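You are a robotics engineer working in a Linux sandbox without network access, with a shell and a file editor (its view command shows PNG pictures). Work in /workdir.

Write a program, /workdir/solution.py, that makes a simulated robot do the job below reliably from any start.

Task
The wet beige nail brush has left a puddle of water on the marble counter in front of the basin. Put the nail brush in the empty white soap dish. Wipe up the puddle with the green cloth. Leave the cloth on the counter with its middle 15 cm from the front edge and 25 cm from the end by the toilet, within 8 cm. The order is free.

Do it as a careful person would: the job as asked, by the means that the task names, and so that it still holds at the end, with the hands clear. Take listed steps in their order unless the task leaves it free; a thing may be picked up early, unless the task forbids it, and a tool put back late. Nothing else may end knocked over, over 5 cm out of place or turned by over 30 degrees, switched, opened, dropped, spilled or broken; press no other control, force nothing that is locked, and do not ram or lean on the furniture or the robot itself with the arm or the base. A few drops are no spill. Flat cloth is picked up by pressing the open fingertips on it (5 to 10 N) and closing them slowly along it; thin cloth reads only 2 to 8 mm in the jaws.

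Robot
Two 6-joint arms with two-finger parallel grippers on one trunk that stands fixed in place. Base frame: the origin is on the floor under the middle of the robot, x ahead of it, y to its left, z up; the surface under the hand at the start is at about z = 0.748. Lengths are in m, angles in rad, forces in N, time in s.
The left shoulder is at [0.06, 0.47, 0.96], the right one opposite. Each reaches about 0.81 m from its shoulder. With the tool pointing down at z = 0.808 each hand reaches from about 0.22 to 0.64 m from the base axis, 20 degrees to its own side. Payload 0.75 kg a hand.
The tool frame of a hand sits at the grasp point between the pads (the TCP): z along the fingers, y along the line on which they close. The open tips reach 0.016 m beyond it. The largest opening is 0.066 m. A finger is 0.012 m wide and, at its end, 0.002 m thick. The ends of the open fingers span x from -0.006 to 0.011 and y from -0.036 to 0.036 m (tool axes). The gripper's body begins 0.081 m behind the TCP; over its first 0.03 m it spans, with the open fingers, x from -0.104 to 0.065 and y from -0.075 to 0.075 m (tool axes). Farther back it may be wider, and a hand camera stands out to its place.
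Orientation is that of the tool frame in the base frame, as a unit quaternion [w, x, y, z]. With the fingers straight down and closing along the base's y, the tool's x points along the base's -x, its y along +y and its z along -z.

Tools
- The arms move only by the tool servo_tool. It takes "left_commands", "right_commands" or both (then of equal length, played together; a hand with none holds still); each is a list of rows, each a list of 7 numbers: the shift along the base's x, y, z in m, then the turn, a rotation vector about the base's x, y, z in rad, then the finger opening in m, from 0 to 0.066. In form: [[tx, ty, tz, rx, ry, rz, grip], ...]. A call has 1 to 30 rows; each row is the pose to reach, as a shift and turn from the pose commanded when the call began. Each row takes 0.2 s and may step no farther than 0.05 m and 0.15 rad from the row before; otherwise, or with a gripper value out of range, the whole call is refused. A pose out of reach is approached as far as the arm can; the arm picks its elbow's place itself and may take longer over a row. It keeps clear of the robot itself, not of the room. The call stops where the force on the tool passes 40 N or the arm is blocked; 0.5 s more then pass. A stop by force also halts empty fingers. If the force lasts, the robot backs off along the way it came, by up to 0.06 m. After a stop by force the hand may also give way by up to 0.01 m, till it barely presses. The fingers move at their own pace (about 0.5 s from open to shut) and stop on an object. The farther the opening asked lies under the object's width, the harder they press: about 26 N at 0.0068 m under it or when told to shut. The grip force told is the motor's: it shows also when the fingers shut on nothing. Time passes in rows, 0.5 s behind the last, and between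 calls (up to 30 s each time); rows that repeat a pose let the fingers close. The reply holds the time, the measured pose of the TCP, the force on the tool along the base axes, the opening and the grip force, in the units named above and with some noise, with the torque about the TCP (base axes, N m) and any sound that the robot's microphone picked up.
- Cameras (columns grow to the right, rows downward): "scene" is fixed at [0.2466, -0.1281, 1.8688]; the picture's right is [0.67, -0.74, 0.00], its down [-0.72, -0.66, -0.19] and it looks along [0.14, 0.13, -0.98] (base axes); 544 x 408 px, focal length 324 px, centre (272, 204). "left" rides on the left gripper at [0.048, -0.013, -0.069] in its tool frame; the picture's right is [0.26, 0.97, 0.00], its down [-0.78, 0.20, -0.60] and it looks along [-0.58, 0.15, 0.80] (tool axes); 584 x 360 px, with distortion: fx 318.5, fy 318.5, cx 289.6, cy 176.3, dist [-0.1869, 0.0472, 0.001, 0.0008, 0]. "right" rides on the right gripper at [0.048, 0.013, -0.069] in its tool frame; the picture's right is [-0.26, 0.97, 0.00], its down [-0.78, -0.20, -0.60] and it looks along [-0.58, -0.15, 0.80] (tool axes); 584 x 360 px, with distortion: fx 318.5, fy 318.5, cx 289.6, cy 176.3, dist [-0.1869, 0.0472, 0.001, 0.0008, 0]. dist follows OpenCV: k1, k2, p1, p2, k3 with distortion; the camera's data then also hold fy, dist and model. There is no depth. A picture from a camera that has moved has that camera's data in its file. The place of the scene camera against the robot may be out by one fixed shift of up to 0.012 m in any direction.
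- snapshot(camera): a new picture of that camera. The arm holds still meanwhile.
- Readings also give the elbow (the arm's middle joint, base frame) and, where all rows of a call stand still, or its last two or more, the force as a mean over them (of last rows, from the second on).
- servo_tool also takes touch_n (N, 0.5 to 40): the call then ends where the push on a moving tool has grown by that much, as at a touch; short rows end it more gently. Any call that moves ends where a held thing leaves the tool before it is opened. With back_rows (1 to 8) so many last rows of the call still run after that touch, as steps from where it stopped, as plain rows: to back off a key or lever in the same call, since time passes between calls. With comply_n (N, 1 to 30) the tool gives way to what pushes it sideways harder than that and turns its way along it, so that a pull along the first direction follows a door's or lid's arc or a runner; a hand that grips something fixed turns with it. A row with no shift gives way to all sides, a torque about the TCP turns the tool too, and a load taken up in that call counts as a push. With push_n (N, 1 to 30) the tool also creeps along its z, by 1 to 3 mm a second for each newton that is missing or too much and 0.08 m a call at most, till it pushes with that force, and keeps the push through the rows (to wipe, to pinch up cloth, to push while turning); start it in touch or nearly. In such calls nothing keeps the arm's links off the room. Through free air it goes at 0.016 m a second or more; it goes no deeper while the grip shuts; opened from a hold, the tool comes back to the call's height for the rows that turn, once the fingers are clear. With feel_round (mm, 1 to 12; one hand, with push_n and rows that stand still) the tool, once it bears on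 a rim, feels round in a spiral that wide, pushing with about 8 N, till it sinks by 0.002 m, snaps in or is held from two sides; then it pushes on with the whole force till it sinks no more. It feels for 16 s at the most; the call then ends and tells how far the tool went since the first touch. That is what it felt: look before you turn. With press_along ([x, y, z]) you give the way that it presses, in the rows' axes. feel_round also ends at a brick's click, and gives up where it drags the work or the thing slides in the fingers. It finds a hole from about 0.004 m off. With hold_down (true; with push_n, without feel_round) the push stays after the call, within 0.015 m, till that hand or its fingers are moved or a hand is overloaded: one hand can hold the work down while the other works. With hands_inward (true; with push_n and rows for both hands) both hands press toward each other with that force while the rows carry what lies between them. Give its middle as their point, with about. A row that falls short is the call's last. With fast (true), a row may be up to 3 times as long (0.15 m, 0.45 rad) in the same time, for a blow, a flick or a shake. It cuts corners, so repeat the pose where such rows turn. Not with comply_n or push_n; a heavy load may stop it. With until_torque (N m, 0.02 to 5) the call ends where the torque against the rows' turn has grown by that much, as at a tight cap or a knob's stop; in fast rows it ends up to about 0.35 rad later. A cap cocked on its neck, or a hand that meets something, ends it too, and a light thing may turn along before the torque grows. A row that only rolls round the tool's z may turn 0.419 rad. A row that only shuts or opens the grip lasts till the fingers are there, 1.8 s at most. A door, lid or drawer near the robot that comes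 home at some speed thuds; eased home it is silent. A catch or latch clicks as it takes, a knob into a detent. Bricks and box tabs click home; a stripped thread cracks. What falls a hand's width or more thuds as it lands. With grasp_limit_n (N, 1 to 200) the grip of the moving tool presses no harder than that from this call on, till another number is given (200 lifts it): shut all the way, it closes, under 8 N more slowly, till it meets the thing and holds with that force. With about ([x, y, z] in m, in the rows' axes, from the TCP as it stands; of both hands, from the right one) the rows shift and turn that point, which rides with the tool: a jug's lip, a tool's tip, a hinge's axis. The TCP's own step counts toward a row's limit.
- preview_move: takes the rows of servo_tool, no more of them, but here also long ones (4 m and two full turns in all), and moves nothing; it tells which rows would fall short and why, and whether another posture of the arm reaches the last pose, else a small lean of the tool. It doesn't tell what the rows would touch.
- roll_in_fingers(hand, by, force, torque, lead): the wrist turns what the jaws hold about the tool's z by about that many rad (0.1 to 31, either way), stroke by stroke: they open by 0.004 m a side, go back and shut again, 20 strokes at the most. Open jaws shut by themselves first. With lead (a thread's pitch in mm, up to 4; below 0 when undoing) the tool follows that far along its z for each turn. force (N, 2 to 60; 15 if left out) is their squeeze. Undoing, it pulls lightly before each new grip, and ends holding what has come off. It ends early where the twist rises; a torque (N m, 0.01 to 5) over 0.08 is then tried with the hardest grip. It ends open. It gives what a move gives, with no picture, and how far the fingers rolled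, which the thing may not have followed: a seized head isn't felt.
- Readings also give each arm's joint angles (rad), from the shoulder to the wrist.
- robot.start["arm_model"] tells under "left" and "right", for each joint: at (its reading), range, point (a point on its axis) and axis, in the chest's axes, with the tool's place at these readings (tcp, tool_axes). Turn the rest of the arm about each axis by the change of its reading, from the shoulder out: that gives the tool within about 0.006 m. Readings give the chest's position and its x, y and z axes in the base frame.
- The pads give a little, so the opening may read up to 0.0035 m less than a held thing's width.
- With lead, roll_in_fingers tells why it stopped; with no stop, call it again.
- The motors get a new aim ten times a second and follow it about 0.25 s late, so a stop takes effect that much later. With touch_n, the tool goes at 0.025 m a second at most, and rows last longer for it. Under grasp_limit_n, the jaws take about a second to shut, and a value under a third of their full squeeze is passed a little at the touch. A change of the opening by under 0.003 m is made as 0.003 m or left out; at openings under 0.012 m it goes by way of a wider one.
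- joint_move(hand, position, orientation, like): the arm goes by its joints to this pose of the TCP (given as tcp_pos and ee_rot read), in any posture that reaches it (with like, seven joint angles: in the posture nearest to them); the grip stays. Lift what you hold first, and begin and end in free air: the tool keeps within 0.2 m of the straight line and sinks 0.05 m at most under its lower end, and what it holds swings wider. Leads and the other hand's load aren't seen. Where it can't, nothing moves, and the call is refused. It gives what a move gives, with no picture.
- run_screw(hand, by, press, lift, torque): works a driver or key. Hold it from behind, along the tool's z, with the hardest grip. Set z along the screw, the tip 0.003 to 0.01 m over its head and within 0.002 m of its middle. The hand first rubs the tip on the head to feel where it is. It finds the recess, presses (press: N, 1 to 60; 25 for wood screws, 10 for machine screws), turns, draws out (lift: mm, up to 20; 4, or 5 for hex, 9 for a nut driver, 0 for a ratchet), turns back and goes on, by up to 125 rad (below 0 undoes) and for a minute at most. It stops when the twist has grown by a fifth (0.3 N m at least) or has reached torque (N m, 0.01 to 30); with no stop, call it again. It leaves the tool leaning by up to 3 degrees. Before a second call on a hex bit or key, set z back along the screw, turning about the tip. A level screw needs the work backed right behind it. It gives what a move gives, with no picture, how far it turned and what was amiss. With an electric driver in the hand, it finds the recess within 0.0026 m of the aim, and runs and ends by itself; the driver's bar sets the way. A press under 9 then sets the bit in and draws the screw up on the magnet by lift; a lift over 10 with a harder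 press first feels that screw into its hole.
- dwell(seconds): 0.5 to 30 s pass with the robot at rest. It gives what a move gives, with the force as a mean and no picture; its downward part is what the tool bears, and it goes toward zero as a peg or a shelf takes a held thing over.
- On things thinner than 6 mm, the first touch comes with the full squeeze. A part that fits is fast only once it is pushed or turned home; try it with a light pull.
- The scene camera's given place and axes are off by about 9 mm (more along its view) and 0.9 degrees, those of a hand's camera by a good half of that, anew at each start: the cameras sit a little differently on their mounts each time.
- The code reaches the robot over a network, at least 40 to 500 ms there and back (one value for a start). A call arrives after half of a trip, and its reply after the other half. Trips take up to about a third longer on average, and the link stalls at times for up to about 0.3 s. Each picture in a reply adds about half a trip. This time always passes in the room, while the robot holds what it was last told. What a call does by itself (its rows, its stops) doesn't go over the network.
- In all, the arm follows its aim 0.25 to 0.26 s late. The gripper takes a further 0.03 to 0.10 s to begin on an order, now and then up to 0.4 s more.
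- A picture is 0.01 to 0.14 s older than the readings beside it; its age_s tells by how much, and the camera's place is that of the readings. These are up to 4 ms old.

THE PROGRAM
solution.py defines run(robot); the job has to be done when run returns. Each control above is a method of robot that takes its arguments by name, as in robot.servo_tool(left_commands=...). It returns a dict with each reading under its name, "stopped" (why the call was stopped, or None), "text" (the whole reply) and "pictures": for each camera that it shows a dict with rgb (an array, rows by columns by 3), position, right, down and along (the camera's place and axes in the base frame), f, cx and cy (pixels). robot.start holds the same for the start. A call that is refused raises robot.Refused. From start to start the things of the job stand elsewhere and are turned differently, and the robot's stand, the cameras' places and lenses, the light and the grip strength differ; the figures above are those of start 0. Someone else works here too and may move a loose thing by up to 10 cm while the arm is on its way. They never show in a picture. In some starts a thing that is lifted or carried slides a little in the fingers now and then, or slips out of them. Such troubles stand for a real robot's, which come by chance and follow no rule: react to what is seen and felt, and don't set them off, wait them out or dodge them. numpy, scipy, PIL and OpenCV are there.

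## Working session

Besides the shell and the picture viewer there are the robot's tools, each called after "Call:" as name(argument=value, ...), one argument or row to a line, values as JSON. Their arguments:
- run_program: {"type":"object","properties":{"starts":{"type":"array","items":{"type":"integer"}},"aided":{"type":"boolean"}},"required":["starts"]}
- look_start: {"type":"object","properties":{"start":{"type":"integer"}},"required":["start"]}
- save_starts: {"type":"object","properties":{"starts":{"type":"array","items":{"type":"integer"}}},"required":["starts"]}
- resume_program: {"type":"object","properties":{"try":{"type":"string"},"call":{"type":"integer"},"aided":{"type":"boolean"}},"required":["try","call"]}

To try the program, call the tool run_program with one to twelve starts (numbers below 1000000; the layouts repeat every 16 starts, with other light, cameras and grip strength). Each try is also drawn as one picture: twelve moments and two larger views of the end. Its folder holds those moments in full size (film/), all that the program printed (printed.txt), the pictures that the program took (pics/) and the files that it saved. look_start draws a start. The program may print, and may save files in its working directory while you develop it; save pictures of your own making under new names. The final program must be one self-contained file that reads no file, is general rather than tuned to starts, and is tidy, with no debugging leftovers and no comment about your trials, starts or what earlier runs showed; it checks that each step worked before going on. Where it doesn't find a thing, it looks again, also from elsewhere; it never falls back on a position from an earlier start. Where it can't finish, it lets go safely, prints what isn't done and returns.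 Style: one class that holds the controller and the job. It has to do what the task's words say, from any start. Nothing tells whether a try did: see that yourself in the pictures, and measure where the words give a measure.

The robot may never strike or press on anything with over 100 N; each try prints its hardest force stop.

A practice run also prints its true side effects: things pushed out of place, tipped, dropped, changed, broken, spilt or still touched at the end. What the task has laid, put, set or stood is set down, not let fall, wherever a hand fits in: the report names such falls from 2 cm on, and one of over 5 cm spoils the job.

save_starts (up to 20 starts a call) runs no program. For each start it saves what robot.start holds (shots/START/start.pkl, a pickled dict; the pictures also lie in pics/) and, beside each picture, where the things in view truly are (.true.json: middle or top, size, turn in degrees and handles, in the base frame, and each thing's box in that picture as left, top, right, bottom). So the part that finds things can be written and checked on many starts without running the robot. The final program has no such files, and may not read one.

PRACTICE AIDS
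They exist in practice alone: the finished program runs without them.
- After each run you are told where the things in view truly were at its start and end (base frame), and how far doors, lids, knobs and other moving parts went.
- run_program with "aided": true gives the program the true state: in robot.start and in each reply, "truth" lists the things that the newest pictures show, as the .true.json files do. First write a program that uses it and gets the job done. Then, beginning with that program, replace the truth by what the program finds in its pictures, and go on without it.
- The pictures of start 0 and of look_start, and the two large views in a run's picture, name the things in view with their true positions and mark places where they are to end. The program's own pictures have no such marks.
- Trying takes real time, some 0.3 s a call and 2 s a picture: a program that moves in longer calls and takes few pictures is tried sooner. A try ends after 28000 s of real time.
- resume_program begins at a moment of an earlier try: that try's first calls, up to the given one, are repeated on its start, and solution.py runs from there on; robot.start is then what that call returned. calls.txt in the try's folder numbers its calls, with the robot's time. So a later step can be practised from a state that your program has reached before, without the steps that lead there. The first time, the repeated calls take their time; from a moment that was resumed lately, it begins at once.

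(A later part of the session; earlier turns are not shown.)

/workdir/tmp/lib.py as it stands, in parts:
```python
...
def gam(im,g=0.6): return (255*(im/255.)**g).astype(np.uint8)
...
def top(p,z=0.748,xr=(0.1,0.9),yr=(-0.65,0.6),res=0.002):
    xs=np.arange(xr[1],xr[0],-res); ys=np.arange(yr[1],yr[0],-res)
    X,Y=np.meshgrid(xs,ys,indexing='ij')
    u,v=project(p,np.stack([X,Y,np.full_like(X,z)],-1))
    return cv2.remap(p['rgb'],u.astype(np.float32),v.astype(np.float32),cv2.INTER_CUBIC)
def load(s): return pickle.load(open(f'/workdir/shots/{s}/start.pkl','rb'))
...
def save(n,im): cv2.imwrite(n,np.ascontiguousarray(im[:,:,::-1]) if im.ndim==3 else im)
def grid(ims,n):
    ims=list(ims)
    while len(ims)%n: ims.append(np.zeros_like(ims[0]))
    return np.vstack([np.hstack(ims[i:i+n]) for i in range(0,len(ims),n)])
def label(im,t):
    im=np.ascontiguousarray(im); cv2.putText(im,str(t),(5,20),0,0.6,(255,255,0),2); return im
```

Call:
run_program(
  starts=[16,25],
)

```text
start 16: the program ran to its end; ended at 80 s after 52 calls; force stops 0; side effects: none; picture: runs/007_start16/film.png
truly, at the start (base frame, m): nail brush middle [0.248, -0.259, 0.765], turned -167.0 degrees; soap dish top [0.382, -0.428, 0.758], turned -174.0 degrees; green cloth middle [0.688, 0.322, 0.76], its own corners [[0.697, 0.41, 0.752], [0.746, 0.367, 0.754], [0.712, 0.417, 0.752], [0.668, 0.351, 0.757]], 21% lying open; counter front strip top [0.335, -0.25, 0.748], turned -90.0 degrees; soap dish middle [0.382, -0.428, 0.76], turned -174.0 degrees
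truly, at the end (base frame, m): nail brush middle [0.294, -0.34, 0.765], turned -163.0 degrees; green cloth middle [0.688, 0.322, 0.76], its own corners [[0.697, 0.41, 0.752], [0.746, 0.367, 0.754], [0.712, 0.417, 0.752], [0.668, 0.351, 0.757]], 21% lying open; counter front strip top [0.335, -0.25, 0.748], turned -90.0 degrees; soap dish middle [0.382, -0.428, 0.76], turned -174.0 degrees
truly, parts that move: top vanity drawer slides from 0 (shut) to 575 (open) mm: 0 at the start, 0 to 0 on the way, 0 at the end

start 25: the program ran to its end; ended at 91 s after 62 calls; force stops 0; side effects: none; picture: runs/007_start25/film.png
truly, at the start (base frame, m): nail brush middle [0.237, -0.372, 0.765], turned 135.0 degrees; soap dish top [0.438, -0.354, 0.758], turned -119.0 degrees; green cloth middle [0.688, 0.322, 0.76], its own corners [[0.697, 0.41, 0.752], [0.746, 0.367, 0.754], [0.712, 0.417, 0.752], [0.668, 0.351, 0.757]], 21% lying open; counter front strip top [0.335, -0.25, 0.748], turned -90.0 degrees; soap dish middle [0.438, -0.354, 0.76], turned -119.0 degrees
truly, at the end (base frame, m): nail brush middle [0.237, -0.372, 0.765], turned 135.0 degrees; soap dish top [0.438, -0.354, 0.758], turned -119.0 degrees; green cloth middle [0.688, 0.322, 0.76], its own corners [[0.697, 0.41, 0.752], [0.746, 0.367, 0.754], [0.712, 0.417, 0.752], [0.668, 0.351, 0.757]], 21% lying open; counter front strip top [0.335, -0.25, 0.748], turned -90.0 degrees; soap dish middle [0.438, -0.354, 0.76], turned -119.0 degrees; towel ring middle [0.156, 0.335, 0.604], turned to 0.0 degrees (shut 0.0, open 100.0)
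truly, parts that move: towel ring turns from 0 (shut) to 100 (open) degrees: 0 at the start, 0 to 0 on the way, 0 at the end
```

```bash
cd /workdir; grep -hE "STEPS|TOUCHN|PUSH" runs/007*/out.txt | cut -c1-220
```

```text
STEPS right [0.33, -0.3] 802.0/6.1 798.4/10.9 798.2/21.6
TOUCHN right at [ 0.3378 -0.2968  0.7981] F [-0.3, 0.0, 2.2] gap 0.0661 0.0 stopped in row 4 (right hand): the force on the tool changed by as much as was asked; the commanded pose now lies on the row's line, as far alon
PUSH right at [ 0.3363 -0.2976  0.7984] F [3.3, 1.5, 10.0] gap 0.0659 0.2 None [] 4.8 18.1
STEPS right [0.3, 0.0] 794.5/4.7 789.0/5.0 785.6/3.9 781.0/4.6 777.7/4.1 772.6/5.0 769.0/5.1 764.7/3.8 762.3/7.1 762.2/14.8 762.2/19.1
TOUCHN right at [0.3024 0.0047 0.7638] F [-2.0, -4.3, 0.5] gap 0.0661 0.0 stopped in row 12 (right hand): the force on the tool changed by as much as was asked; the commanded pose now lies on the row's line, as far along
PUSH right at [0.3053 0.0075 0.7633] F [-4.7, -9.8, 13.2] gap 0.0661 0.0 None [] 3.2 47.4
STEPS left [0.3, 0.3] 798.0/6.7 793.3/6.0 790.1/6.0 785.2/7.3 781.6/7.4 777.6/6.0 773.9/6.8 769.5/7.9 766.1/6.2 764.1/18.4
TOUCHN left at [0.3039 0.2974 0.7645] F [-0.9, 0.3, 5.8] gap 0.0661 0.1 stopped in row 11 (left hand): the force on the tool changed by as much as was asked; the commanded pose now lies on the row's line, as far along as
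PUSH left at [0.3068 0.2955 0.7645] F [1.8, -2.6, 9.6] gap 0.0659 0.2 None [] 3.5 78.0
STEPS right [0.33, -0.3] 800.4/6.2 795.7/5.4 791.9/6.6 787.9/5.6 783.5/5.8 779.8/6.4 776.1/6.9 771.7/5.2 768.1/5.8 764.7/9.1 764.5/24.0
TOUCHN right at [ 0.3345 -0.2968  0.7652] F [-0.7, 0.4, 2.3] gap 0.0661 0.0 stopped in row 11 (right hand): the force on the tool changed by as much as was asked; the commanded pose now lies on the row's line, as far alo
PUSH right at [ 0.3371 -0.297   0.7644] F [-0.8, -0.6, 16.2] gap 0.0661 0.0 None [] 3.6 26.5
STEPS right [0.3, 0.0] 795.1/5.3 791.2/4.4 787.8/4.2 783.3/4.8 779.5/4.2 775.7/3.3 771.6/3.9 767.9/4.7 764.3/5.4 764.2/11.2 764.1/16.0 764.1/20.4
TOUCHN right at [0.3003 0.0025 0.7648] F [-3.2, -4.0, -1.0] gap 0.0661 0.1 stopped in row 12 (right hand): the force on the tool changed by as much as was asked; the commanded pose now lies on the row's line, as far alon
PUSH right at [0.3036 0.0043 0.7648] F [2.8, 10.3, 11.3] gap 0.0661 0.1 None [] 3.0 57.1
STEPS left [0.3, 0.3] 800.4/7.7 795.9/7.7 791.9/7.0 787.8/7.6 784.1/7.6 779.5/7.0 775.6/6.9 771.8/7.0 767.6/7.8 764.8/11.0 764.7/28.5
TOUCHN left at [0.3064 0.2967 0.7649] F [1.2, -0.7, 3.4] gap 0.0661 0.1 stopped in row 11 (left hand): the force on the tool changed by as much as was asked; the commanded pose now lies on the row's line, as far along as
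PUSH left at [0.3059 0.2956 0.7646] F [3.3, -0.3, 8.7] gap 0.0661 0.0 None [] 3.2 89.4
```

```bash
cd /workdir/tmp; cat > m8.py <<'E'
from lib import *
import glob
ims=[];ims2=[]
for d in sorted(glob.glob('../runs/006_*')):
    T,log=pickle.load(open(d+'/log.pkl','rb'))
    for c,r,last,tag in log:
        p=r['pictures'][c]
        if tag=='survey': ims.append(label(gam(top(p,res=0.0025),0.7),d[-2:]))
        if tag=='corner': ims.append(label(cv2.resize(gam(p['rgb'],0.7),(500,320)),d[-2:]))
save('v.png',grid(ims,4))
E
python3 m8.py
```

```text
(no output)
```

View /workdir/tmp/v.png

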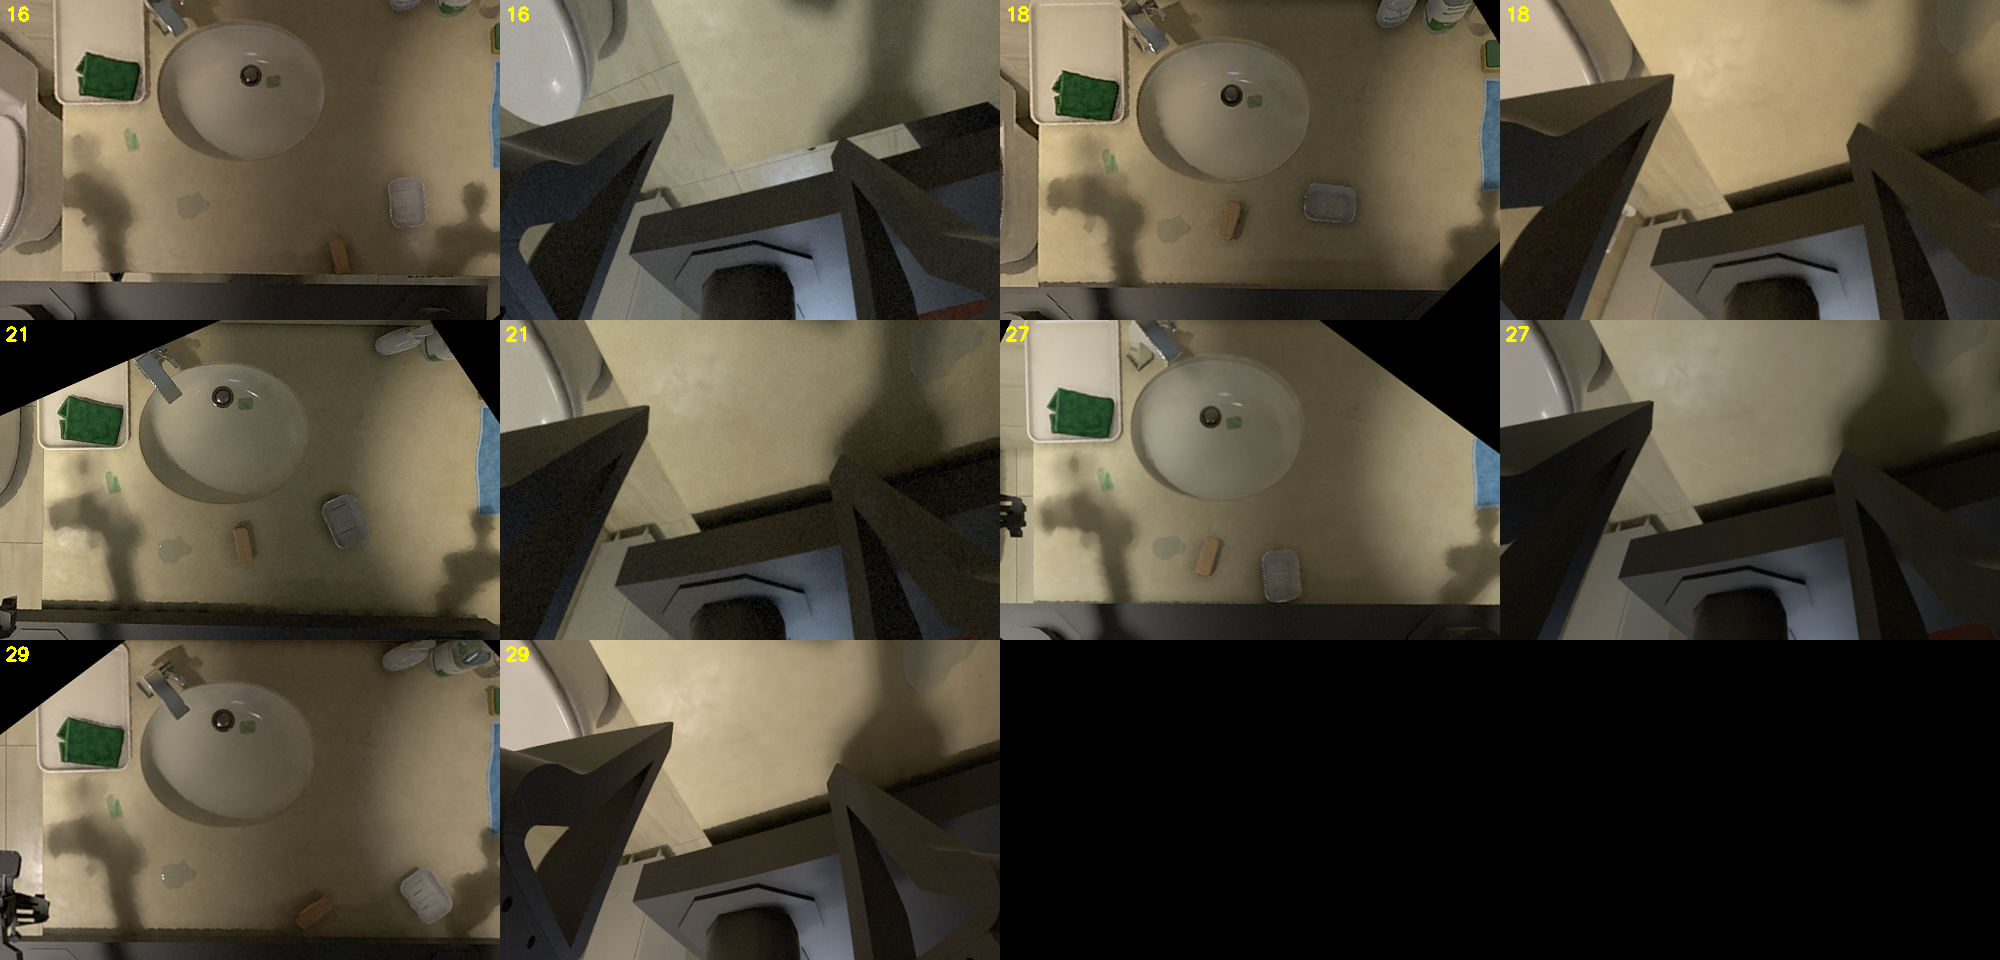

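```bash
cd /workdir/tmp; cat > m9.py <<'E'
from lib import *
import glob
def feats(im,s):
    g=np.log(cv2.GaussianBlur(im.astype(np.float32),(0,0),s)+4)
    return g[...,2]-0.5*(g[...,0]+g[...,1]), g[...,0]-g[...,1]
ims=[]
ps=[load(s)['pictures']['scene'] for s in (0,1,4,7,12,14)]
for p in ps:
    im=top(p,res=0.0025,xr=(0.15,0.8)); b,r=feats(im,1.2)
    b-=np.median(b[100:230,60:460]); r-=np.median(r[100:230,60:460])
    g=lambda a:np.repeat(np.clip(128+a,0,255).astype(np.uint8)[...,None],3,2)
    ims+=[gam(im,0.7),g(b*400),g(r*500)]
save('v.png',grid(ims,3))
E
python3 m9.py
```

```text
(no output)
```

View /workdir/tmp/v.png

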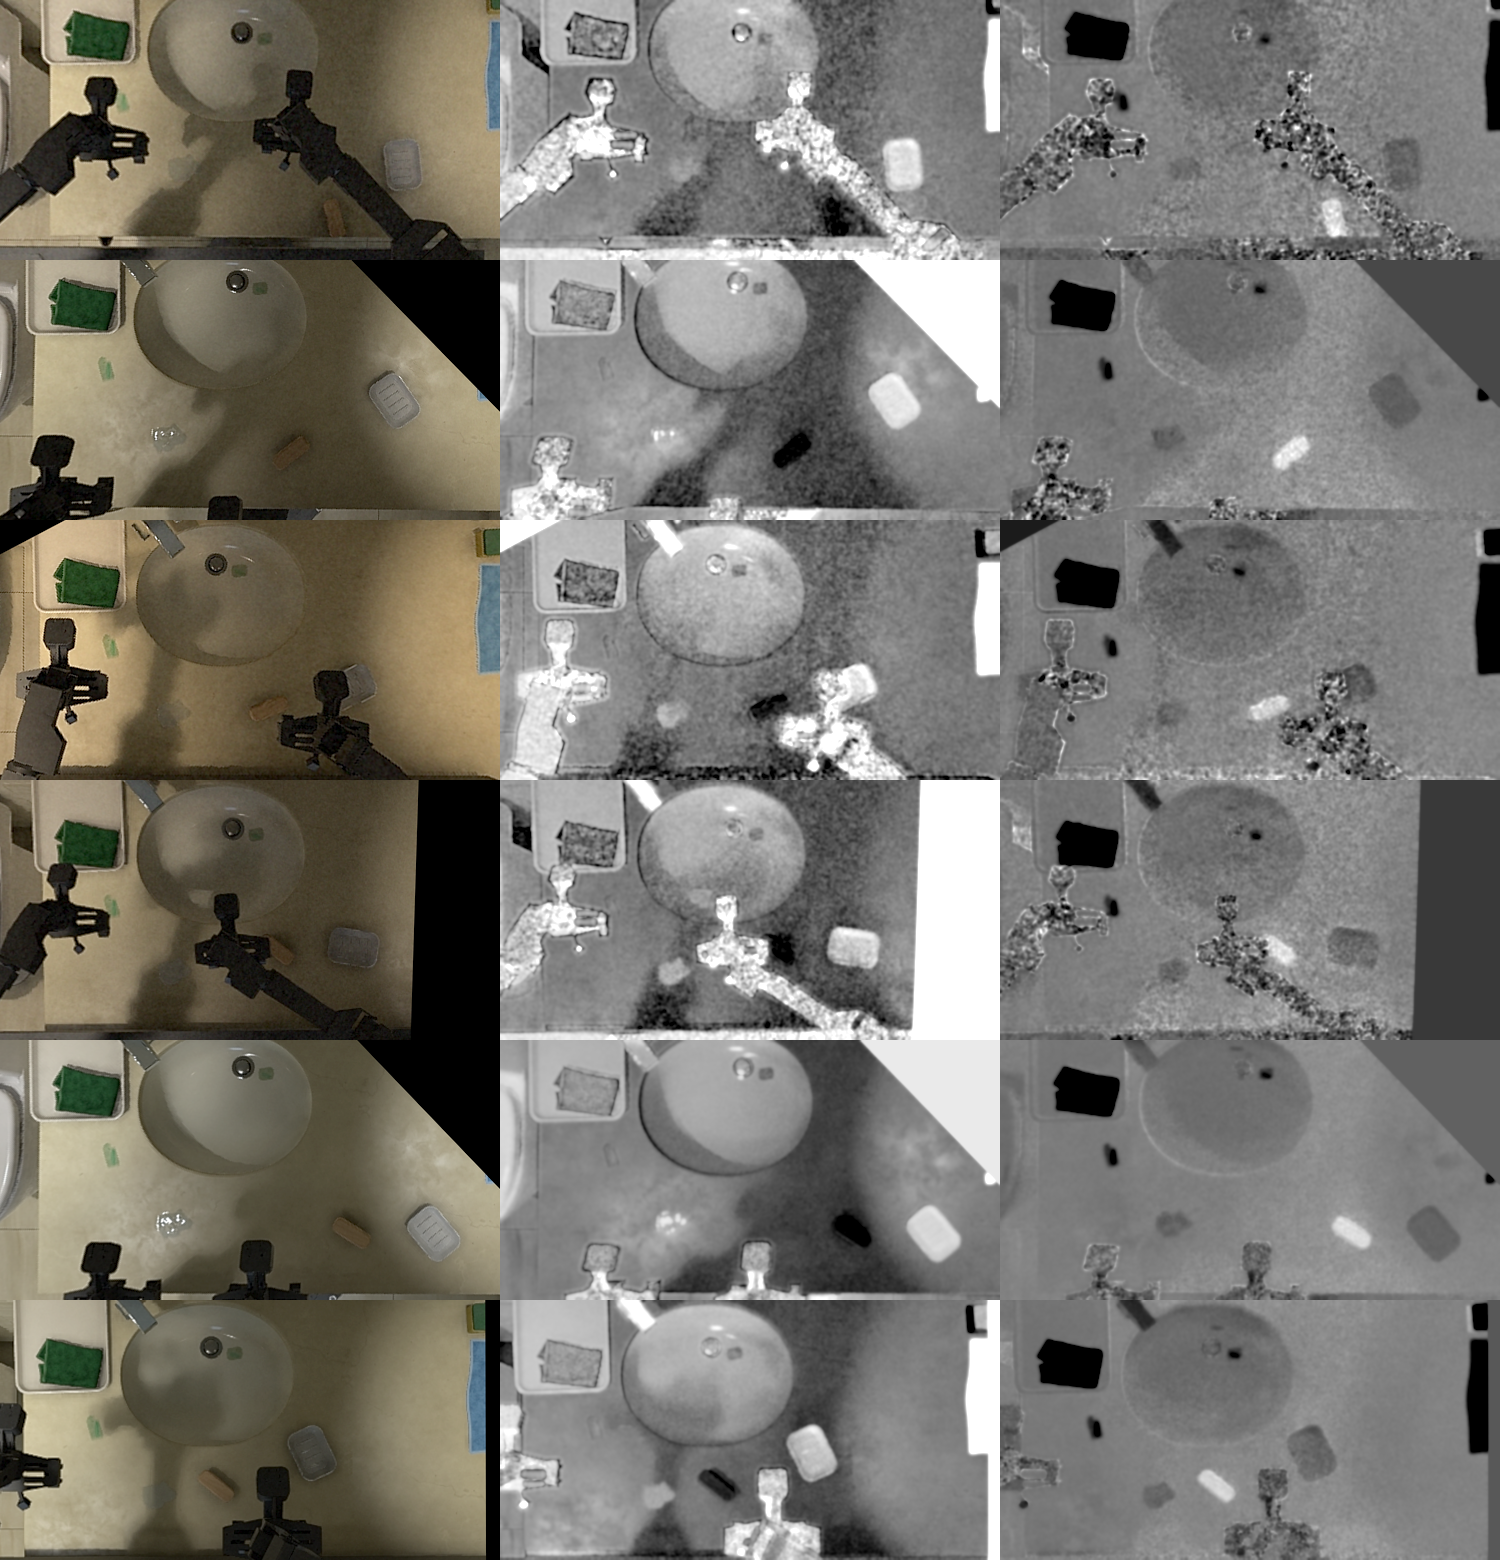

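```bash
cd /workdir; grep -h "TOUCHN" runs/007_start25/out.txt | head -1 | cut -c60-600; cat > dev2.py <<'E'
import numpy as np, pickle
from scipy.spatial.transform import Rotation as Rot
DOWN=Rot.from_quat([0,1,0,0])
SH={'left':np.array([0.06,0.47,0.96]),'right':np.array([0.06,-0.47,0.96])}
def wrap(a,period=2*np.pi): return (a+period/2)%period-period/2
def orient(yaw=0,pitch=0,roll=0):
    return Rot.from_euler('ZYX',[yaw,-pitch,roll])*DOWN
def bearing(h,p): return np.arctan2(p[1]-SH[h][1],p[0]-SH[h][0])
HULL=np.array([(x,y,-0.04) for x in(-.02,.02) for y in(-.068,.068)]+[(.07,y,-.065) for y in(-.035,.035)]+[(x,y,-.081) for x in(-.104,.065) for y in(-.075,.075)]+[(0,y,.016) for y in(-.036,.036)])
def fits(h,p,ang):
    R=orient(*ang); d=np.linalg.norm(p-R.apply([0,0,0.2])-SH[h]); q=p+R.apply(HULL)
    return 0.16<d<0.572 and np.all((q[:,0]>0.188)|(q[:,2]>0.835))
class C:
    def __init__(s,r):
        s.r=r; s.last=r.start; s.grip={'left':.066,'right':.066}; s.log=[]; s.out=open('out.txt','w')
    def say(s,*a): print(*a,file=s.out,flush=True)
    def pos(s,h): return np.array(s.last[h+'_tcp_pos'])
    def rot(s,h):
        w,x,y,z=s.last[h+'_ee_rot']; return Rot.from_quat([x,y,z,w])
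    def ang(s,h):
        y,p,r=(s.rot(h)*DOWN.inv()).as_euler('ZYX'); b=bearing(h,s.pos(h))
        return np.array([b+wrap(y-b),-p,r])
    def rows(s,h,rows,**kw):
        s.last=s.r.servo_tool(**{h+'_commands':[list(map(float,r)) for r in rows]},**kw)
        s.say('  ',h,np.round(s.pos(h),4),np.round(np.degrees(s.ang(h))),'F',s.last[h+'_ft_force'],'gap',s.last[h+'_finger_gap'],s.last[h+'_grasp_force'],(s.last['stopped'] or '')[:90],'REACH' if 'out of reach' in s.last['text'] else '',s.last['time'])
    def go(s,h,p,ang,step=0.04,tol=0.012,tries=3,**kw):
        p=np.array(p,float); ang=np.array(ang,float); s.say('go',np.round(p,4),np.round(np.degrees(ang)))
        for k in range(tries):
            d=p-s.pos(h); a0=s.ang(h); da=ang-a0
            if k and np.linalg.norm(d)<tol and np.abs(da).max()<4*tol: break
            n=int(max(1,np.ceil(np.linalg.norm(d)/step),np.ceil(np.abs(da).sum()/0.14))); R0=s.rot(h).inv()
            rows=[[*(d*i/n),*(orient(*(a0+da*i/n))*R0).as_rotvec(),s.grip[h]] for i in range(1,n+1)][:20]
            s.rows(h,rows,**kw)
            if s.last['stopped']: return False
        return True
    def snap(s,c,tag):
        r=s.r.snapshot(camera=c); s.log.append((c,r,s.last,tag)); pickle.dump(s.log,open('log.pkl','wb'))
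        s.T.update({t['name']:t for t in r.get('truth',[]) if 'centre' in t})
        return r
def choose(h,p,yaw,pitches,rolls):
    b=bearing(h,p); y0=b+wrap(yaw-b,np.pi)
    c=[(y,pi,ro) for y in(y0,y0-np.pi*np.sign(y0-b)) if abs(y-b)<2.4 for pi in pitches for ro in rolls]
    c=[a for a in c if fits(h,p,a)]
    return min(c,key=lambda a:abs(a[1])+2.5*abs(a[2])+0.05*abs(a[0]-b))
E
(cat dev2.py; cat <<'E'
def run(robot):
    c=C(robot); c.T={t['name']:t for t in robot.start['truth'] if 'centre' in t}; h='right'
    c.go('left',[0.3,0.52,1.0],[0,0,0],tries=1); c.go('right',[0.3,-0.64,1.0],[0,0,0],tries=1)
    c.snap('scene','survey')
    if 'soap dish' not in c.T:
        t=[t for t in robot.start['truth'] if t['name']=='soap dish'][0]; c.T['soap dish']=dict(centre=t['top'],yaw=t['yaw'])
    G=np.arange(-12,13)*0.05
    for k in range(3):
        t=c.T['nail brush']; b=np.array([*t['centre'][:2],0.778]); a=choose(h,b,np.radians(t['yaw']),G,G); R=orient(*a)
        if k==0: c.go(h,b+R.apply([0.05,0,-0.11]),a,tries=1); c.snap(h,'brush_far')
        c.go(h,b+R.apply([0.02,0,-0.06]),a); c.snap(h,'brush_near')
        if np.linalg.norm(c.T['nail brush']['centre'][:2]-b[:2])<0.005: break
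    c.go(h,b+R.apply([0,0,-0.032]),a,tol=0.004,step=0.015); c.snap(h,'brush_over')
    c.say('truth',c.T['nail brush'])
    c.go(h,b,a,tries=1,step=0.008,touch_n=6); c.snap(h,'brush_at')
    c.grip[h]=0; c.rows(h,[[0]*7]); c.snap(h,'brush_shut'); zg=c.pos(h)[2]
    c.go(h,c.pos(h)+[0,0,0.07],a,step=0.02,tries=1); c.snap(h,'held'); c.say('truth',c.T['nail brush'])
    t=c.T['soap dish']; d=np.array([*t['centre'][:2],zg+0.010]); a=choose(h,d,np.radians(t['yaw']),[a[1]],G); R=orient(*a)
    f=np.array([np.cos(a[0]),np.sin(a[0]),0])
    c.go(h,d+[0,0,0.06]-0.06*f,a); c.snap(h,'dish_far')
    c.go(h,d+[0,0,0.06],a); c.snap(h,'dish_high')
    c.go(h,d+[0,0,0.03],a,tol=0.004,step=0.015); c.snap(h,'dish_near'); c.say('truth',c.T['nail brush'],c.T['soap dish'])
    c.go(h,d-[0,0,0.015],a,tries=1,step=0.005,touch_n=3); c.snap(h,'dish_at'); c.say('truth',c.T['nail brush'])
    c.grip[h]=0.052; c.rows(h,[[0]*6+[0.052]])
    c.go(h,c.pos(h)+[0,0,0.07],a,step=0.02,tries=1); c.grip[h]=0.066
    c.go(h,d+[0,0,0.08]-0.04*f,a,tries=1); c.snap(h,'done'); c.say('truth',c.T['nail brush'])
    c.go(h,[c.pos(h)[0],c.pos(h)[1],0.95],a,tries=1); c.go('right',[0.3,-0.64,1.0],[0,0,0],tries=1); c.snap('scene','after')
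    c.go('left',[0.38,0.36,0.95],[2.0,0,0],tries=2); c.snap('left','corner')
E
) > solution.py
```

```text
] gap 0.0661 0.0 stopped in row 11 (right hand): the force on the tool changed by as much as was asked; the commanded pose now lies on the row's line, as far along as the tool got ["stopped in row 11 (right hand): the force on the tool changed by as much as was asked; the commanded pose now lies on the row's line, as far along as the tool got"] 2.0 18.6
```

Call:
run_program(
  starts=[32,40,41,45,46,43],
  aided=true,
)

```text
start 32: the program ran to its end; ended at 38 s after 33 calls; force stops 0; side effects: none; picture: runs/008_start32/film.png
truly, at the start (base frame, m): nail brush middle [0.248, -0.259, 0.765], turned -167.0 degrees; soap dish top [0.382, -0.428, 0.758], turned -174.0 degrees; green cloth middle [0.688, 0.322, 0.76], its own corners [[0.697, 0.41, 0.752], [0.746, 0.367, 0.754], [0.712, 0.417, 0.752], [0.668, 0.351, 0.757]], 21% lying open; counter front strip top [0.335, -0.25, 0.748], turned -90.0 degrees; soap dish middle [0.382, -0.428, 0.76], turned -174.0 degrees
truly, at the end (base frame, m): nail brush middle [0.27, -0.34, 0.765], turned -175.0 degrees; soap dish top [0.382, -0.428, 0.758], turned -174.0 degrees; green cloth middle [0.688, 0.322, 0.76], its own corners [[0.697, 0.41, 0.752], [0.746, 0.367, 0.754], [0.712, 0.417, 0.752], [0.668, 0.351, 0.757]], 21% lying open; counter front strip top [0.335, -0.25, 0.748], turned -90.0 degrees; soap dish middle [0.382, -0.428, 0.76], turned -174.0 degrees; top vanity drawer middle [0.497, -0.633, 0.653], slid to 0.0 (shut 0.0, open 0.575); blue cloth middle [0.609, -0.784, 0.749], its own corners [[0.462, -0.929, 0.749], [0.743, -0.931, 0.749], [0.751, -0.648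, 0.749], [0.469, -0.645, 0.749]], 100% lying open; white tray middle [0.78, 0.35, 0.756], turned -88.0 degrees
truly, parts that move: top vanity drawer slides from 0 (shut) to 575 (open) mm: 0 at the start, 0 to 0 on the way, 0 at the end

start 40: the program ran to its end; ended at 41 s after 41 calls; force stops 0; side effects: none; picture: runs/008_start40/film.png
truly, at the start (base frame, m): nail brush middle [0.444, -0.028, 0.765], turned 93.0 degrees; soap dish top [0.43, -0.23, 0.758], turned 64.0 degrees; green cloth middle [0.688, 0.372, 0.76], its own corners [[0.697, 0.46, 0.752], [0.746, 0.417, 0.754], [0.712, 0.467, 0.752], [0.668, 0.401, 0.757]], 21% lying open; counter front strip top [0.335, -0.2, 0.748], turned -90.0 degrees; soap dish middle [0.43, -0.23, 0.76], turned 64.0 degrees; white tray middle [0.78, 0.4, 0.756], turned -88.0 degrees
truly, at the end (base frame, m): nail brush middle [0.424, -0.232, 0.774], turned 62.0 degrees; soap dish top [0.43, -0.23, 0.758], turned 64.0 degrees; green cloth middle [0.688, 0.372, 0.76], its own corners [[0.697, 0.46, 0.752], [0.746, 0.417, 0.754], [0.712, 0.467, 0.752], [0.668, 0.401, 0.757]], 21% lying open; counter front strip top [0.335, -0.2, 0.748], turned -90.0 degrees; top vanity drawer middle [0.497, -0.583, 0.653], slid to 0.0 (shut 0.0, open 0.575); blue cloth middle [0.609, -0.734, 0.749], its own corners [[0.462, -0.879, 0.749], [0.743, -0.881, 0.749], [0.751, -0.598, 0.749], [0.469, -0.595, 0.749]], 100% lying open
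truly, parts that move: top vanity drawer slides from 0 (shut) to 575 (open) mm: 0 at the start, 0 to 0 on the way, 0 at the end; pop-up drain stopper slides from 0 (shut) to 10 (open) mm: -0 at the start, -0 to -0 on the way, -0 at the end; second vanity drawer slides from 0 (shut) to 575 (open) mm: 0 at the start, 0 to 0 on the way, 0 at the end

start 41: the program ran to its end; ended at 44 s after 32 calls; force stops 0; side effects: none; picture: runs/008_start41/film.png
truly, at the start (base frame, m): nail brush middle [0.237, -0.372, 0.765], turned 135.0 degrees; soap dish top [0.438, -0.354, 0.758], turned -119.0 degrees; green cloth middle [0.688, 0.322, 0.76], its own corners [[0.697, 0.41, 0.752], [0.746, 0.367, 0.754], [0.712, 0.417, 0.752], [0.668, 0.351, 0.757]], 21% lying open; counter front strip top [0.335, -0.25, 0.748], turned -90.0 degrees; soap dish middle [0.438, -0.354, 0.76], turned -119.0 degrees
truly, at the end (base frame, m): nail brush middle [0.281, -0.427, 0.765], turned 135.0 degrees; soap dish top [0.438, -0.354, 0.758], turned -119.0 degrees; green cloth middle [0.688, 0.322, 0.76], its own corners [[0.697, 0.41, 0.752], [0.746, 0.367, 0.754], [0.712, 0.417, 0.752], [0.668, 0.351, 0.757]], 21% lying open; counter front strip top [0.335, -0.25, 0.748], turned -90.0 degrees; soap dish middle [0.438, -0.354, 0.76], turned -119.0 degrees; towel ring middle [0.156, 0.335, 0.604], turned to 0.0 degrees (shut 0.0, open 100.0); blue cloth middle [0.609, -0.784, 0.749], its own corners [[0.462, -0.929, 0.749], [0.743, -0.931, 0.749], [0.751, -0.648, 0.749], [0.469, -0.645, 0.749]], 100% lying open; white tray middle [0.78, 0.35, 0.756], turned -88.0 degrees
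truly, parts that move: towel ring turns from 0 (shut) to 100 (open) degrees: 0 at the start, 0 to 0 on the way, 0 at the end

start 45: the program ran to its end; ended at 48 s after 35 calls; force stops 0; side effects: none; picture: runs/008_start45/film.png
truly, at the start (base frame, m): nail brush middle [0.236, -0.161, 0.765], turned -51.0 degrees; soap dish top [0.276, -0.432, 0.758], turned -145.0 degrees; green cloth middle [0.638, 0.372, 0.76], its own corners [[0.647, 0.46, 0.752], [0.696, 0.417, 0.754], [0.662, 0.467, 0.752], [0.618, 0.401, 0.757]], 21% lying open; counter front strip top [0.285, -0.2, 0.748], turned -90.0 degrees; tap lever middle [0.798, 0.197, 0.844], turned to -0.0 degrees (shut 0.0, open 40.0); white tray middle [0.73, 0.4, 0.756], turned -88.0 degrees; tap temperature dial middle [0.817, 0.196, 0.836], turned to 0.0 degrees (shut 0.0, open 90.0); soap dish middle [0.276, -0.432, 0.76], turned -145.0 degrees
truly, at the end (base frame, m): nail brush middle [0.264, -0.43, 0.774], turned -134.0 degrees; soap dish top [0.276, -0.432, 0.758], turned -145.0 degrees; green cloth middle [0.638, 0.372, 0.76], its own corners [[0.647, 0.46, 0.752], [0.696, 0.417, 0.754], [0.662, 0.467, 0.752], [0.618, 0.401, 0.757]], 21% lying open; counter front strip top [0.285, -0.2, 0.748], turned -90.0 degrees; soap dish middle [0.276, -0.432, 0.76], turned -145.0 degrees; blue cloth middle [0.559, -0.734, 0.749], its own corners [[0.412, -0.879, 0.749], [0.693, -0.881, 0.749], [0.701, -0.598, 0.749], [0.42, -0.595, 0.749]], 100% lying open; white tray middle [0.73, 0.4, 0.756], turned -88.0 degrees
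truly, parts that move: tap lever turns from 0 (shut) to 40 (open) degrees: -0 at the start, -0 to -0 on the way, -0 at the end; tap temperature dial turns from 0 (shut) to 90 (open) degrees: 0 at the start, 0 to 0 on the way, 0 at the end

start 46: the program ran to its end; ended at 46 s after 34 calls; force stops 0; side effects: none; picture: runs/008_start46/film.png
truly, at the start (base frame, m): nail brush middle [0.346, 0.073, 0.765], turned -129.0 degrees; soap dish top [0.424, -0.157, 0.758], turned -155.0 degrees; green cloth middle [0.638, 0.422, 0.76], its own corners [[0.647, 0.51, 0.752], [0.696, 0.467, 0.754], [0.662, 0.517, 0.752], [0.618, 0.451, 0.757]], 21% lying open; counter front strip top [0.285, -0.15, 0.748], turned -90.0 degrees; soap dish middle [0.424, -0.157, 0.76], turned -155.0 degrees
truly, at the end (base frame, m): nail brush middle [0.433, -0.158, 0.774], turned -152.0 degrees; soap dish top [0.424, -0.157, 0.758], turned -155.0 degrees; green cloth middle [0.638, 0.422, 0.76], its own corners [[0.647, 0.51, 0.752], [0.696, 0.467, 0.754], [0.662, 0.517, 0.752], [0.618, 0.451, 0.757]], 21% lying open; counter front strip top [0.285, -0.15, 0.748], turned -90.0 degrees; blue cloth middle [0.559, -0.684, 0.749], its own corners [[0.412, -0.829, 0.749], [0.693, -0.831, 0.749], [0.701, -0.548, 0.749], [0.419, -0.545, 0.749]], 100% lying open; white tray middle [0.73, 0.45, 0.756], turned -88.0 degrees
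truly, parts that move: pop-up drain stopper slides from 0 (shut) to 10 (open) mm: -0 at the start, -0 to -0 on the way, -0 at the end

start 43: the program ran to its end; ended at 47 s after 36 calls; force stops 0; side effects: none; picture: runs/008_start43/film.png
truly, at the start (base frame, m): nail brush middle [0.295, 0.073, 0.765], turned 163.0 degrees; soap dish top [0.249, -0.108, 0.758], turned 6.0 degrees; green cloth middle [0.638, 0.372, 0.76], its own corners [[0.647, 0.46, 0.752], [0.696, 0.417, 0.754], [0.662, 0.467, 0.752], [0.618, 0.401, 0.757]], 21% lying open; counter front strip top [0.285, -0.2, 0.748], turned -90.0 degrees; soap dish middle [0.249, -0.108, 0.76], turned 6.0 degrees
truly, at the end (base frame, m): nail brush middle [0.295, 0.073, 0.765], turned 163.0 degrees; soap dish top [0.249, -0.108, 0.758], turned 6.0 degrees; green cloth middle [0.638, 0.372, 0.76], its own corners [[0.647, 0.46, 0.752], [0.696, 0.417, 0.754], [0.662, 0.467, 0.752], [0.618, 0.401, 0.757]], 21% lying open; counter front strip top [0.285, -0.2, 0.748], turned -90.0 degrees; blue cloth middle [0.559, -0.734, 0.749], its own corners [[0.412, -0.879, 0.749], [0.693, -0.881, 0.749], [0.701, -0.598, 0.749], [0.42, -0.595, 0.749]], 100% lying open; white tray middle [0.73, 0.4, 0.756], turned -88.0 degrees
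```

```bash
cd /workdir; for s in 32 43; do echo == $s; sed -n '5,22p' runs/008_start$s/out.txt | cut -c1-200; done; echo == 45; sed -n '9,32p' runs/008_start45/out.txt | cut -c1-170; cd tmp; cat > m10.py <<'E'
from lib import *
import sys
ims=[]
for d in sys.argv[2:]:
    log=pickle.load(open(d+'/log.pkl','rb'))
    for c,r,last,tag in log:
        if tag in sys.argv[1].split(','): ims.append(label(cv2.resize(gam(r['pictures'][c]['rgb'],0.7),(438,270)),d[-2:]+tag))
save('v.png',grid(ims,4))
E
python3 m10.py brush_near,brush_over,brush_at,held,dish_far,dish_high,dish_near,done ../runs/008_start4[35]
```

```text
== 32
go [ 0.1993 -0.2702  0.888 ] [13.  0.  0.]
   right [ 0.2019 -0.2804  0.8934] [12.  0. -1.] F [-6.0, -9.5, -1.5] gap 0.0661 0.1   9.0
go [ 0.2285 -0.2635  0.838 ] [13.  0.  0.]
   right [ 0.2253 -0.2631  0.8388] [14.  1.  0.] F [-8.3, -8.9, 2.5] gap 0.0661 0.1   10.4
go [ 0.248 -0.259  0.81 ] [13.  0.  0.]
   right [ 0.2479 -0.2573  0.8077] [13. -0. -0.] F [-7.9, -6.4, 4.3] gap 0.0661 0.2   12.2
truth {'name': 'nail brush', 'centre': [0.27, -0.34, 0.765], 'size': [0.095, 0.036, 0.034], 'yaw': -175.0, 'tilt': 0, 'foot_top_z': [0.748, 0.782]}
go [ 0.248 -0.259  0.778] [13.  0.  0.]
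   right [ 0.25   -0.2555  0.7926] [13. -0.  0.] F [5.0, 4.8, -6.5] gap 0.0661 0.0 stopped in row 4 (right hand): the force on the tool changed by as much as was asked; the   14.2
   right [ 0.2489 -0.2565  0.7926] [13. -0. -0.] F [3.7, 5.6, -7.2] gap 0.0 26.1   15.8
go [ 0.2489 -0.2565  0.8626] [13.  0.  0.]
   right [ 0.2475 -0.2596  0.8586] [13. -1. -0.] F [-1.4, -0.4, -11.2] gap 0.0 26.1   17.6
truth {'name': 'nail brush', 'centre': [0.27, -0.34, 0.765], 'size': [0.095, 0.036, 0.034], 'yaw': -175.0, 'tilt': 0, 'foot_top_z': [0.748, 0.782]}
go [ 0.3223 -0.4343  0.8626] [6. 0. 0.]
   right [ 0.3224 -0.4299  0.8691] [6. 1. 1.] F [-10.9, -2.2, -1.7] gap 0.0 25.9   19.5
go [ 0.382  -0.428   0.8626] [6. 0. 0.]
   right [ 0.3813 -0.4273  0.8625] [6. 0. 0.] F [-12.3, -1.9, -0.1] gap 0.0 25.3   20.9
go [ 0.382  -0.428   0.8326] [6. 0. 0.]
== 43
go [0.2388 0.0787 0.8848] [-17.   3.   6.]
   right [0.2408 0.0693 0.8817] [-17.   4.   4.] F [-7.5, -25.4, -2.7] gap 0.066 0.0   10.9
go [0.2713 0.074  0.8366] [-17.   3.   6.]
   right [0.2678 0.0745 0.8367] [-17.   3.   5.] F [-8.2, -25.2, 1.5] gap 0.066 0.1   12.4
go [0.2925 0.0704 0.8098] [-17.   3.   6.]
   right [0.2941 0.0732 0.8133] [-17.   3.   7.] F [-0.3, -0.9, 4.5] gap 0.066 0.1   14.2
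   right [0.294  0.0713 0.81  ] [-17.   3.   6.] F [-3.0, -3.9, 3.8] gap 0.066 0.0   15.2
truth {'name': 'nail brush', 'centre': [0.295, 0.073, 0.765], 'size': [0.095, 0.036, 0.034], 'yaw': 163.0, 'tilt': 0, 'foot_top_z': [0.748, 0.782]}
go [0.295 0.073 0.778] [-17.   3.   6.]
   right [0.2941 0.0714 0.8001] [-17.   3.   6.] F [8.6, 18.9, -2.6] gap 0.066 0.0 stopped in row 3 (right hand): the force on the tool changed by as much as was asked; the   16.9
   right [0.2939 0.0709 0.8   ] [-17.   3.   6.] F [5.7, 14.4, -2.7] gap 0.0 17.2   18.6
go [0.2939 0.0709 0.87  ] [-17.   3.   6.]
   right [0.2924 0.0684 0.8559] [-17.   3.   4.] F [-2.3, -4.6, -7.6] gap 0.0 17.1   20.6
truth {'name': 'nail brush', 'centre': [0.295, 0.073, 0.765], 'size': [0.095, 0.036, 0.034], 'yaw': 163.0, 'tilt': 0, 'foot_top_z': [0.748, 0.782]}
go [ 0.1893 -0.1143  0.87  ] [6. 3. 0.]
   right [ 0.1943 -0.1088  0.8914] [5. 2. 2.] F [5.9, 14.4, -0.5] gap 0.0 17.2   23.0
   right [ 0.1888 -0.1136  0.8825] [6. 3. 2.] F [2.5, 4.9, 4.9] gap 0.0 17.3   23.9
   right [ 0.1873 -0.1155  0.87  ] [ 6.  3. -0.] F [0.6, -2.4, 4.2] gap 0.0 16.2   24.9
== 45
go [ 0.2478 -0.173   0.8052] [129.  32.   3.]
   right [ 0.2531 -0.1693  0.8084] [130.  31.   2.] F [2.4, 1.0, 6.0] gap 0.066 0.0   14.5
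   right [ 0.2477 -0.1716  0.8043] [129.  32.   2.] F [2.1, 1.1, 5.4] gap 0.066 0.0   15.6
truth {'name': 'nail brush', 'centre': [0.236, -0.161, 0.765], 'size': [0.095, 0.036, 0.034], 'yaw': -51.0, 'tilt': 0, 'foot_top_z': [0.748, 0.782]}
go [ 0.236 -0.161  0.778] [129.  32.   3.]
   right [ 0.2346 -0.163   0.7784] [129.  32.   3.] F [1.1, -0.4, 5.3] gap 0.066 0.1   17.9
   right [ 0.234  -0.1626  0.7776] [129.  32.   3.] F [2.0, 0.4, 7.0] gap 0.0351 24.9   20.0
go [ 0.234  -0.1626  0.8476] [129.  32.   3.]
   right [ 0.2294 -0.1674  0.8325] [127.  31.   6.] F [-1.6, -1.0, -10.2] gap 0.0351 25.3   21.9
truth {'name': 'nail brush', 'centre': [0.23, -0.168, 0.82], 'size': [0.095, 0.036, 0.034], 'yaw': -49.0, 'tilt': 2, 'foot_top_z': [0.803, 0.838]}
go [ 0.2269 -0.4664  0.8476] [35. 32. 20.]
   right [ 0.2304 -0.4585  0.8611] [37. 32. 17.] F [0.9, 2.5, -0.5] gap 0.0351 24.7   25.8
   right [ 0.2263 -0.4645  0.8493] [35. 31. 20.] F [-7.4, 7.6, 5.2] gap 0.0351 25.1   26.8
go [ 0.276  -0.432   0.8476] [35. 32. 20.]
   right [ 0.2745 -0.4339  0.8458] [35. 31. 20.] F [-9.0, 2.9, 4.2] gap 0.0351 24.8   28.3
go [ 0.276  -0.432   0.8176] [35. 32. 20.]
   right [ 0.2806 -0.433   0.8197] [35. 32. 19.] F [0.6, -0.1, 5.2] gap 0.0351 25.4   30.0
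   right [ 0.2776 -0.4322  0.8178] [35. 32. 20.] F [2.9, 1.1, 5.9] gap 0.0351 24.9   30.9
truth {'name': 'nail brush', 'centre': [0.273, -0.433, 0.805], 'size': [0.095, 0.036, 0.034], 'yaw': -134.0, 'tilt': 14, 'foot_top_z': [0.783, 0.827]} {'name': 'soap dish
go [ 0.276  -0.432   0.7726] [35. 32. 20.]
   right [ 0.2727 -0.4319  0.7901] [35. 31. 21.] F [3.8, -1.6, -7.5] gap 0.0351 25.2 stopped in row 8 (right hand): the force on the tool changed by as much as was asked;
truth {'name': 'nail brush', 'centre': [0.268, -0.433, 0.777], 'size': [0.095, 0.036, 0.034], 'yaw': -134.0, 'tilt': 14, 'foot_top_z': [0.757, 0.798]}
   right [ 0.2725 -0.4316  0.7901] [34. 31. 21.] F [-0.2, -1.8, -2.7] gap 0.052 0.1   36.0
go [ 0.2725 -0.4316  0.8601] [35. 32. 20.]
```

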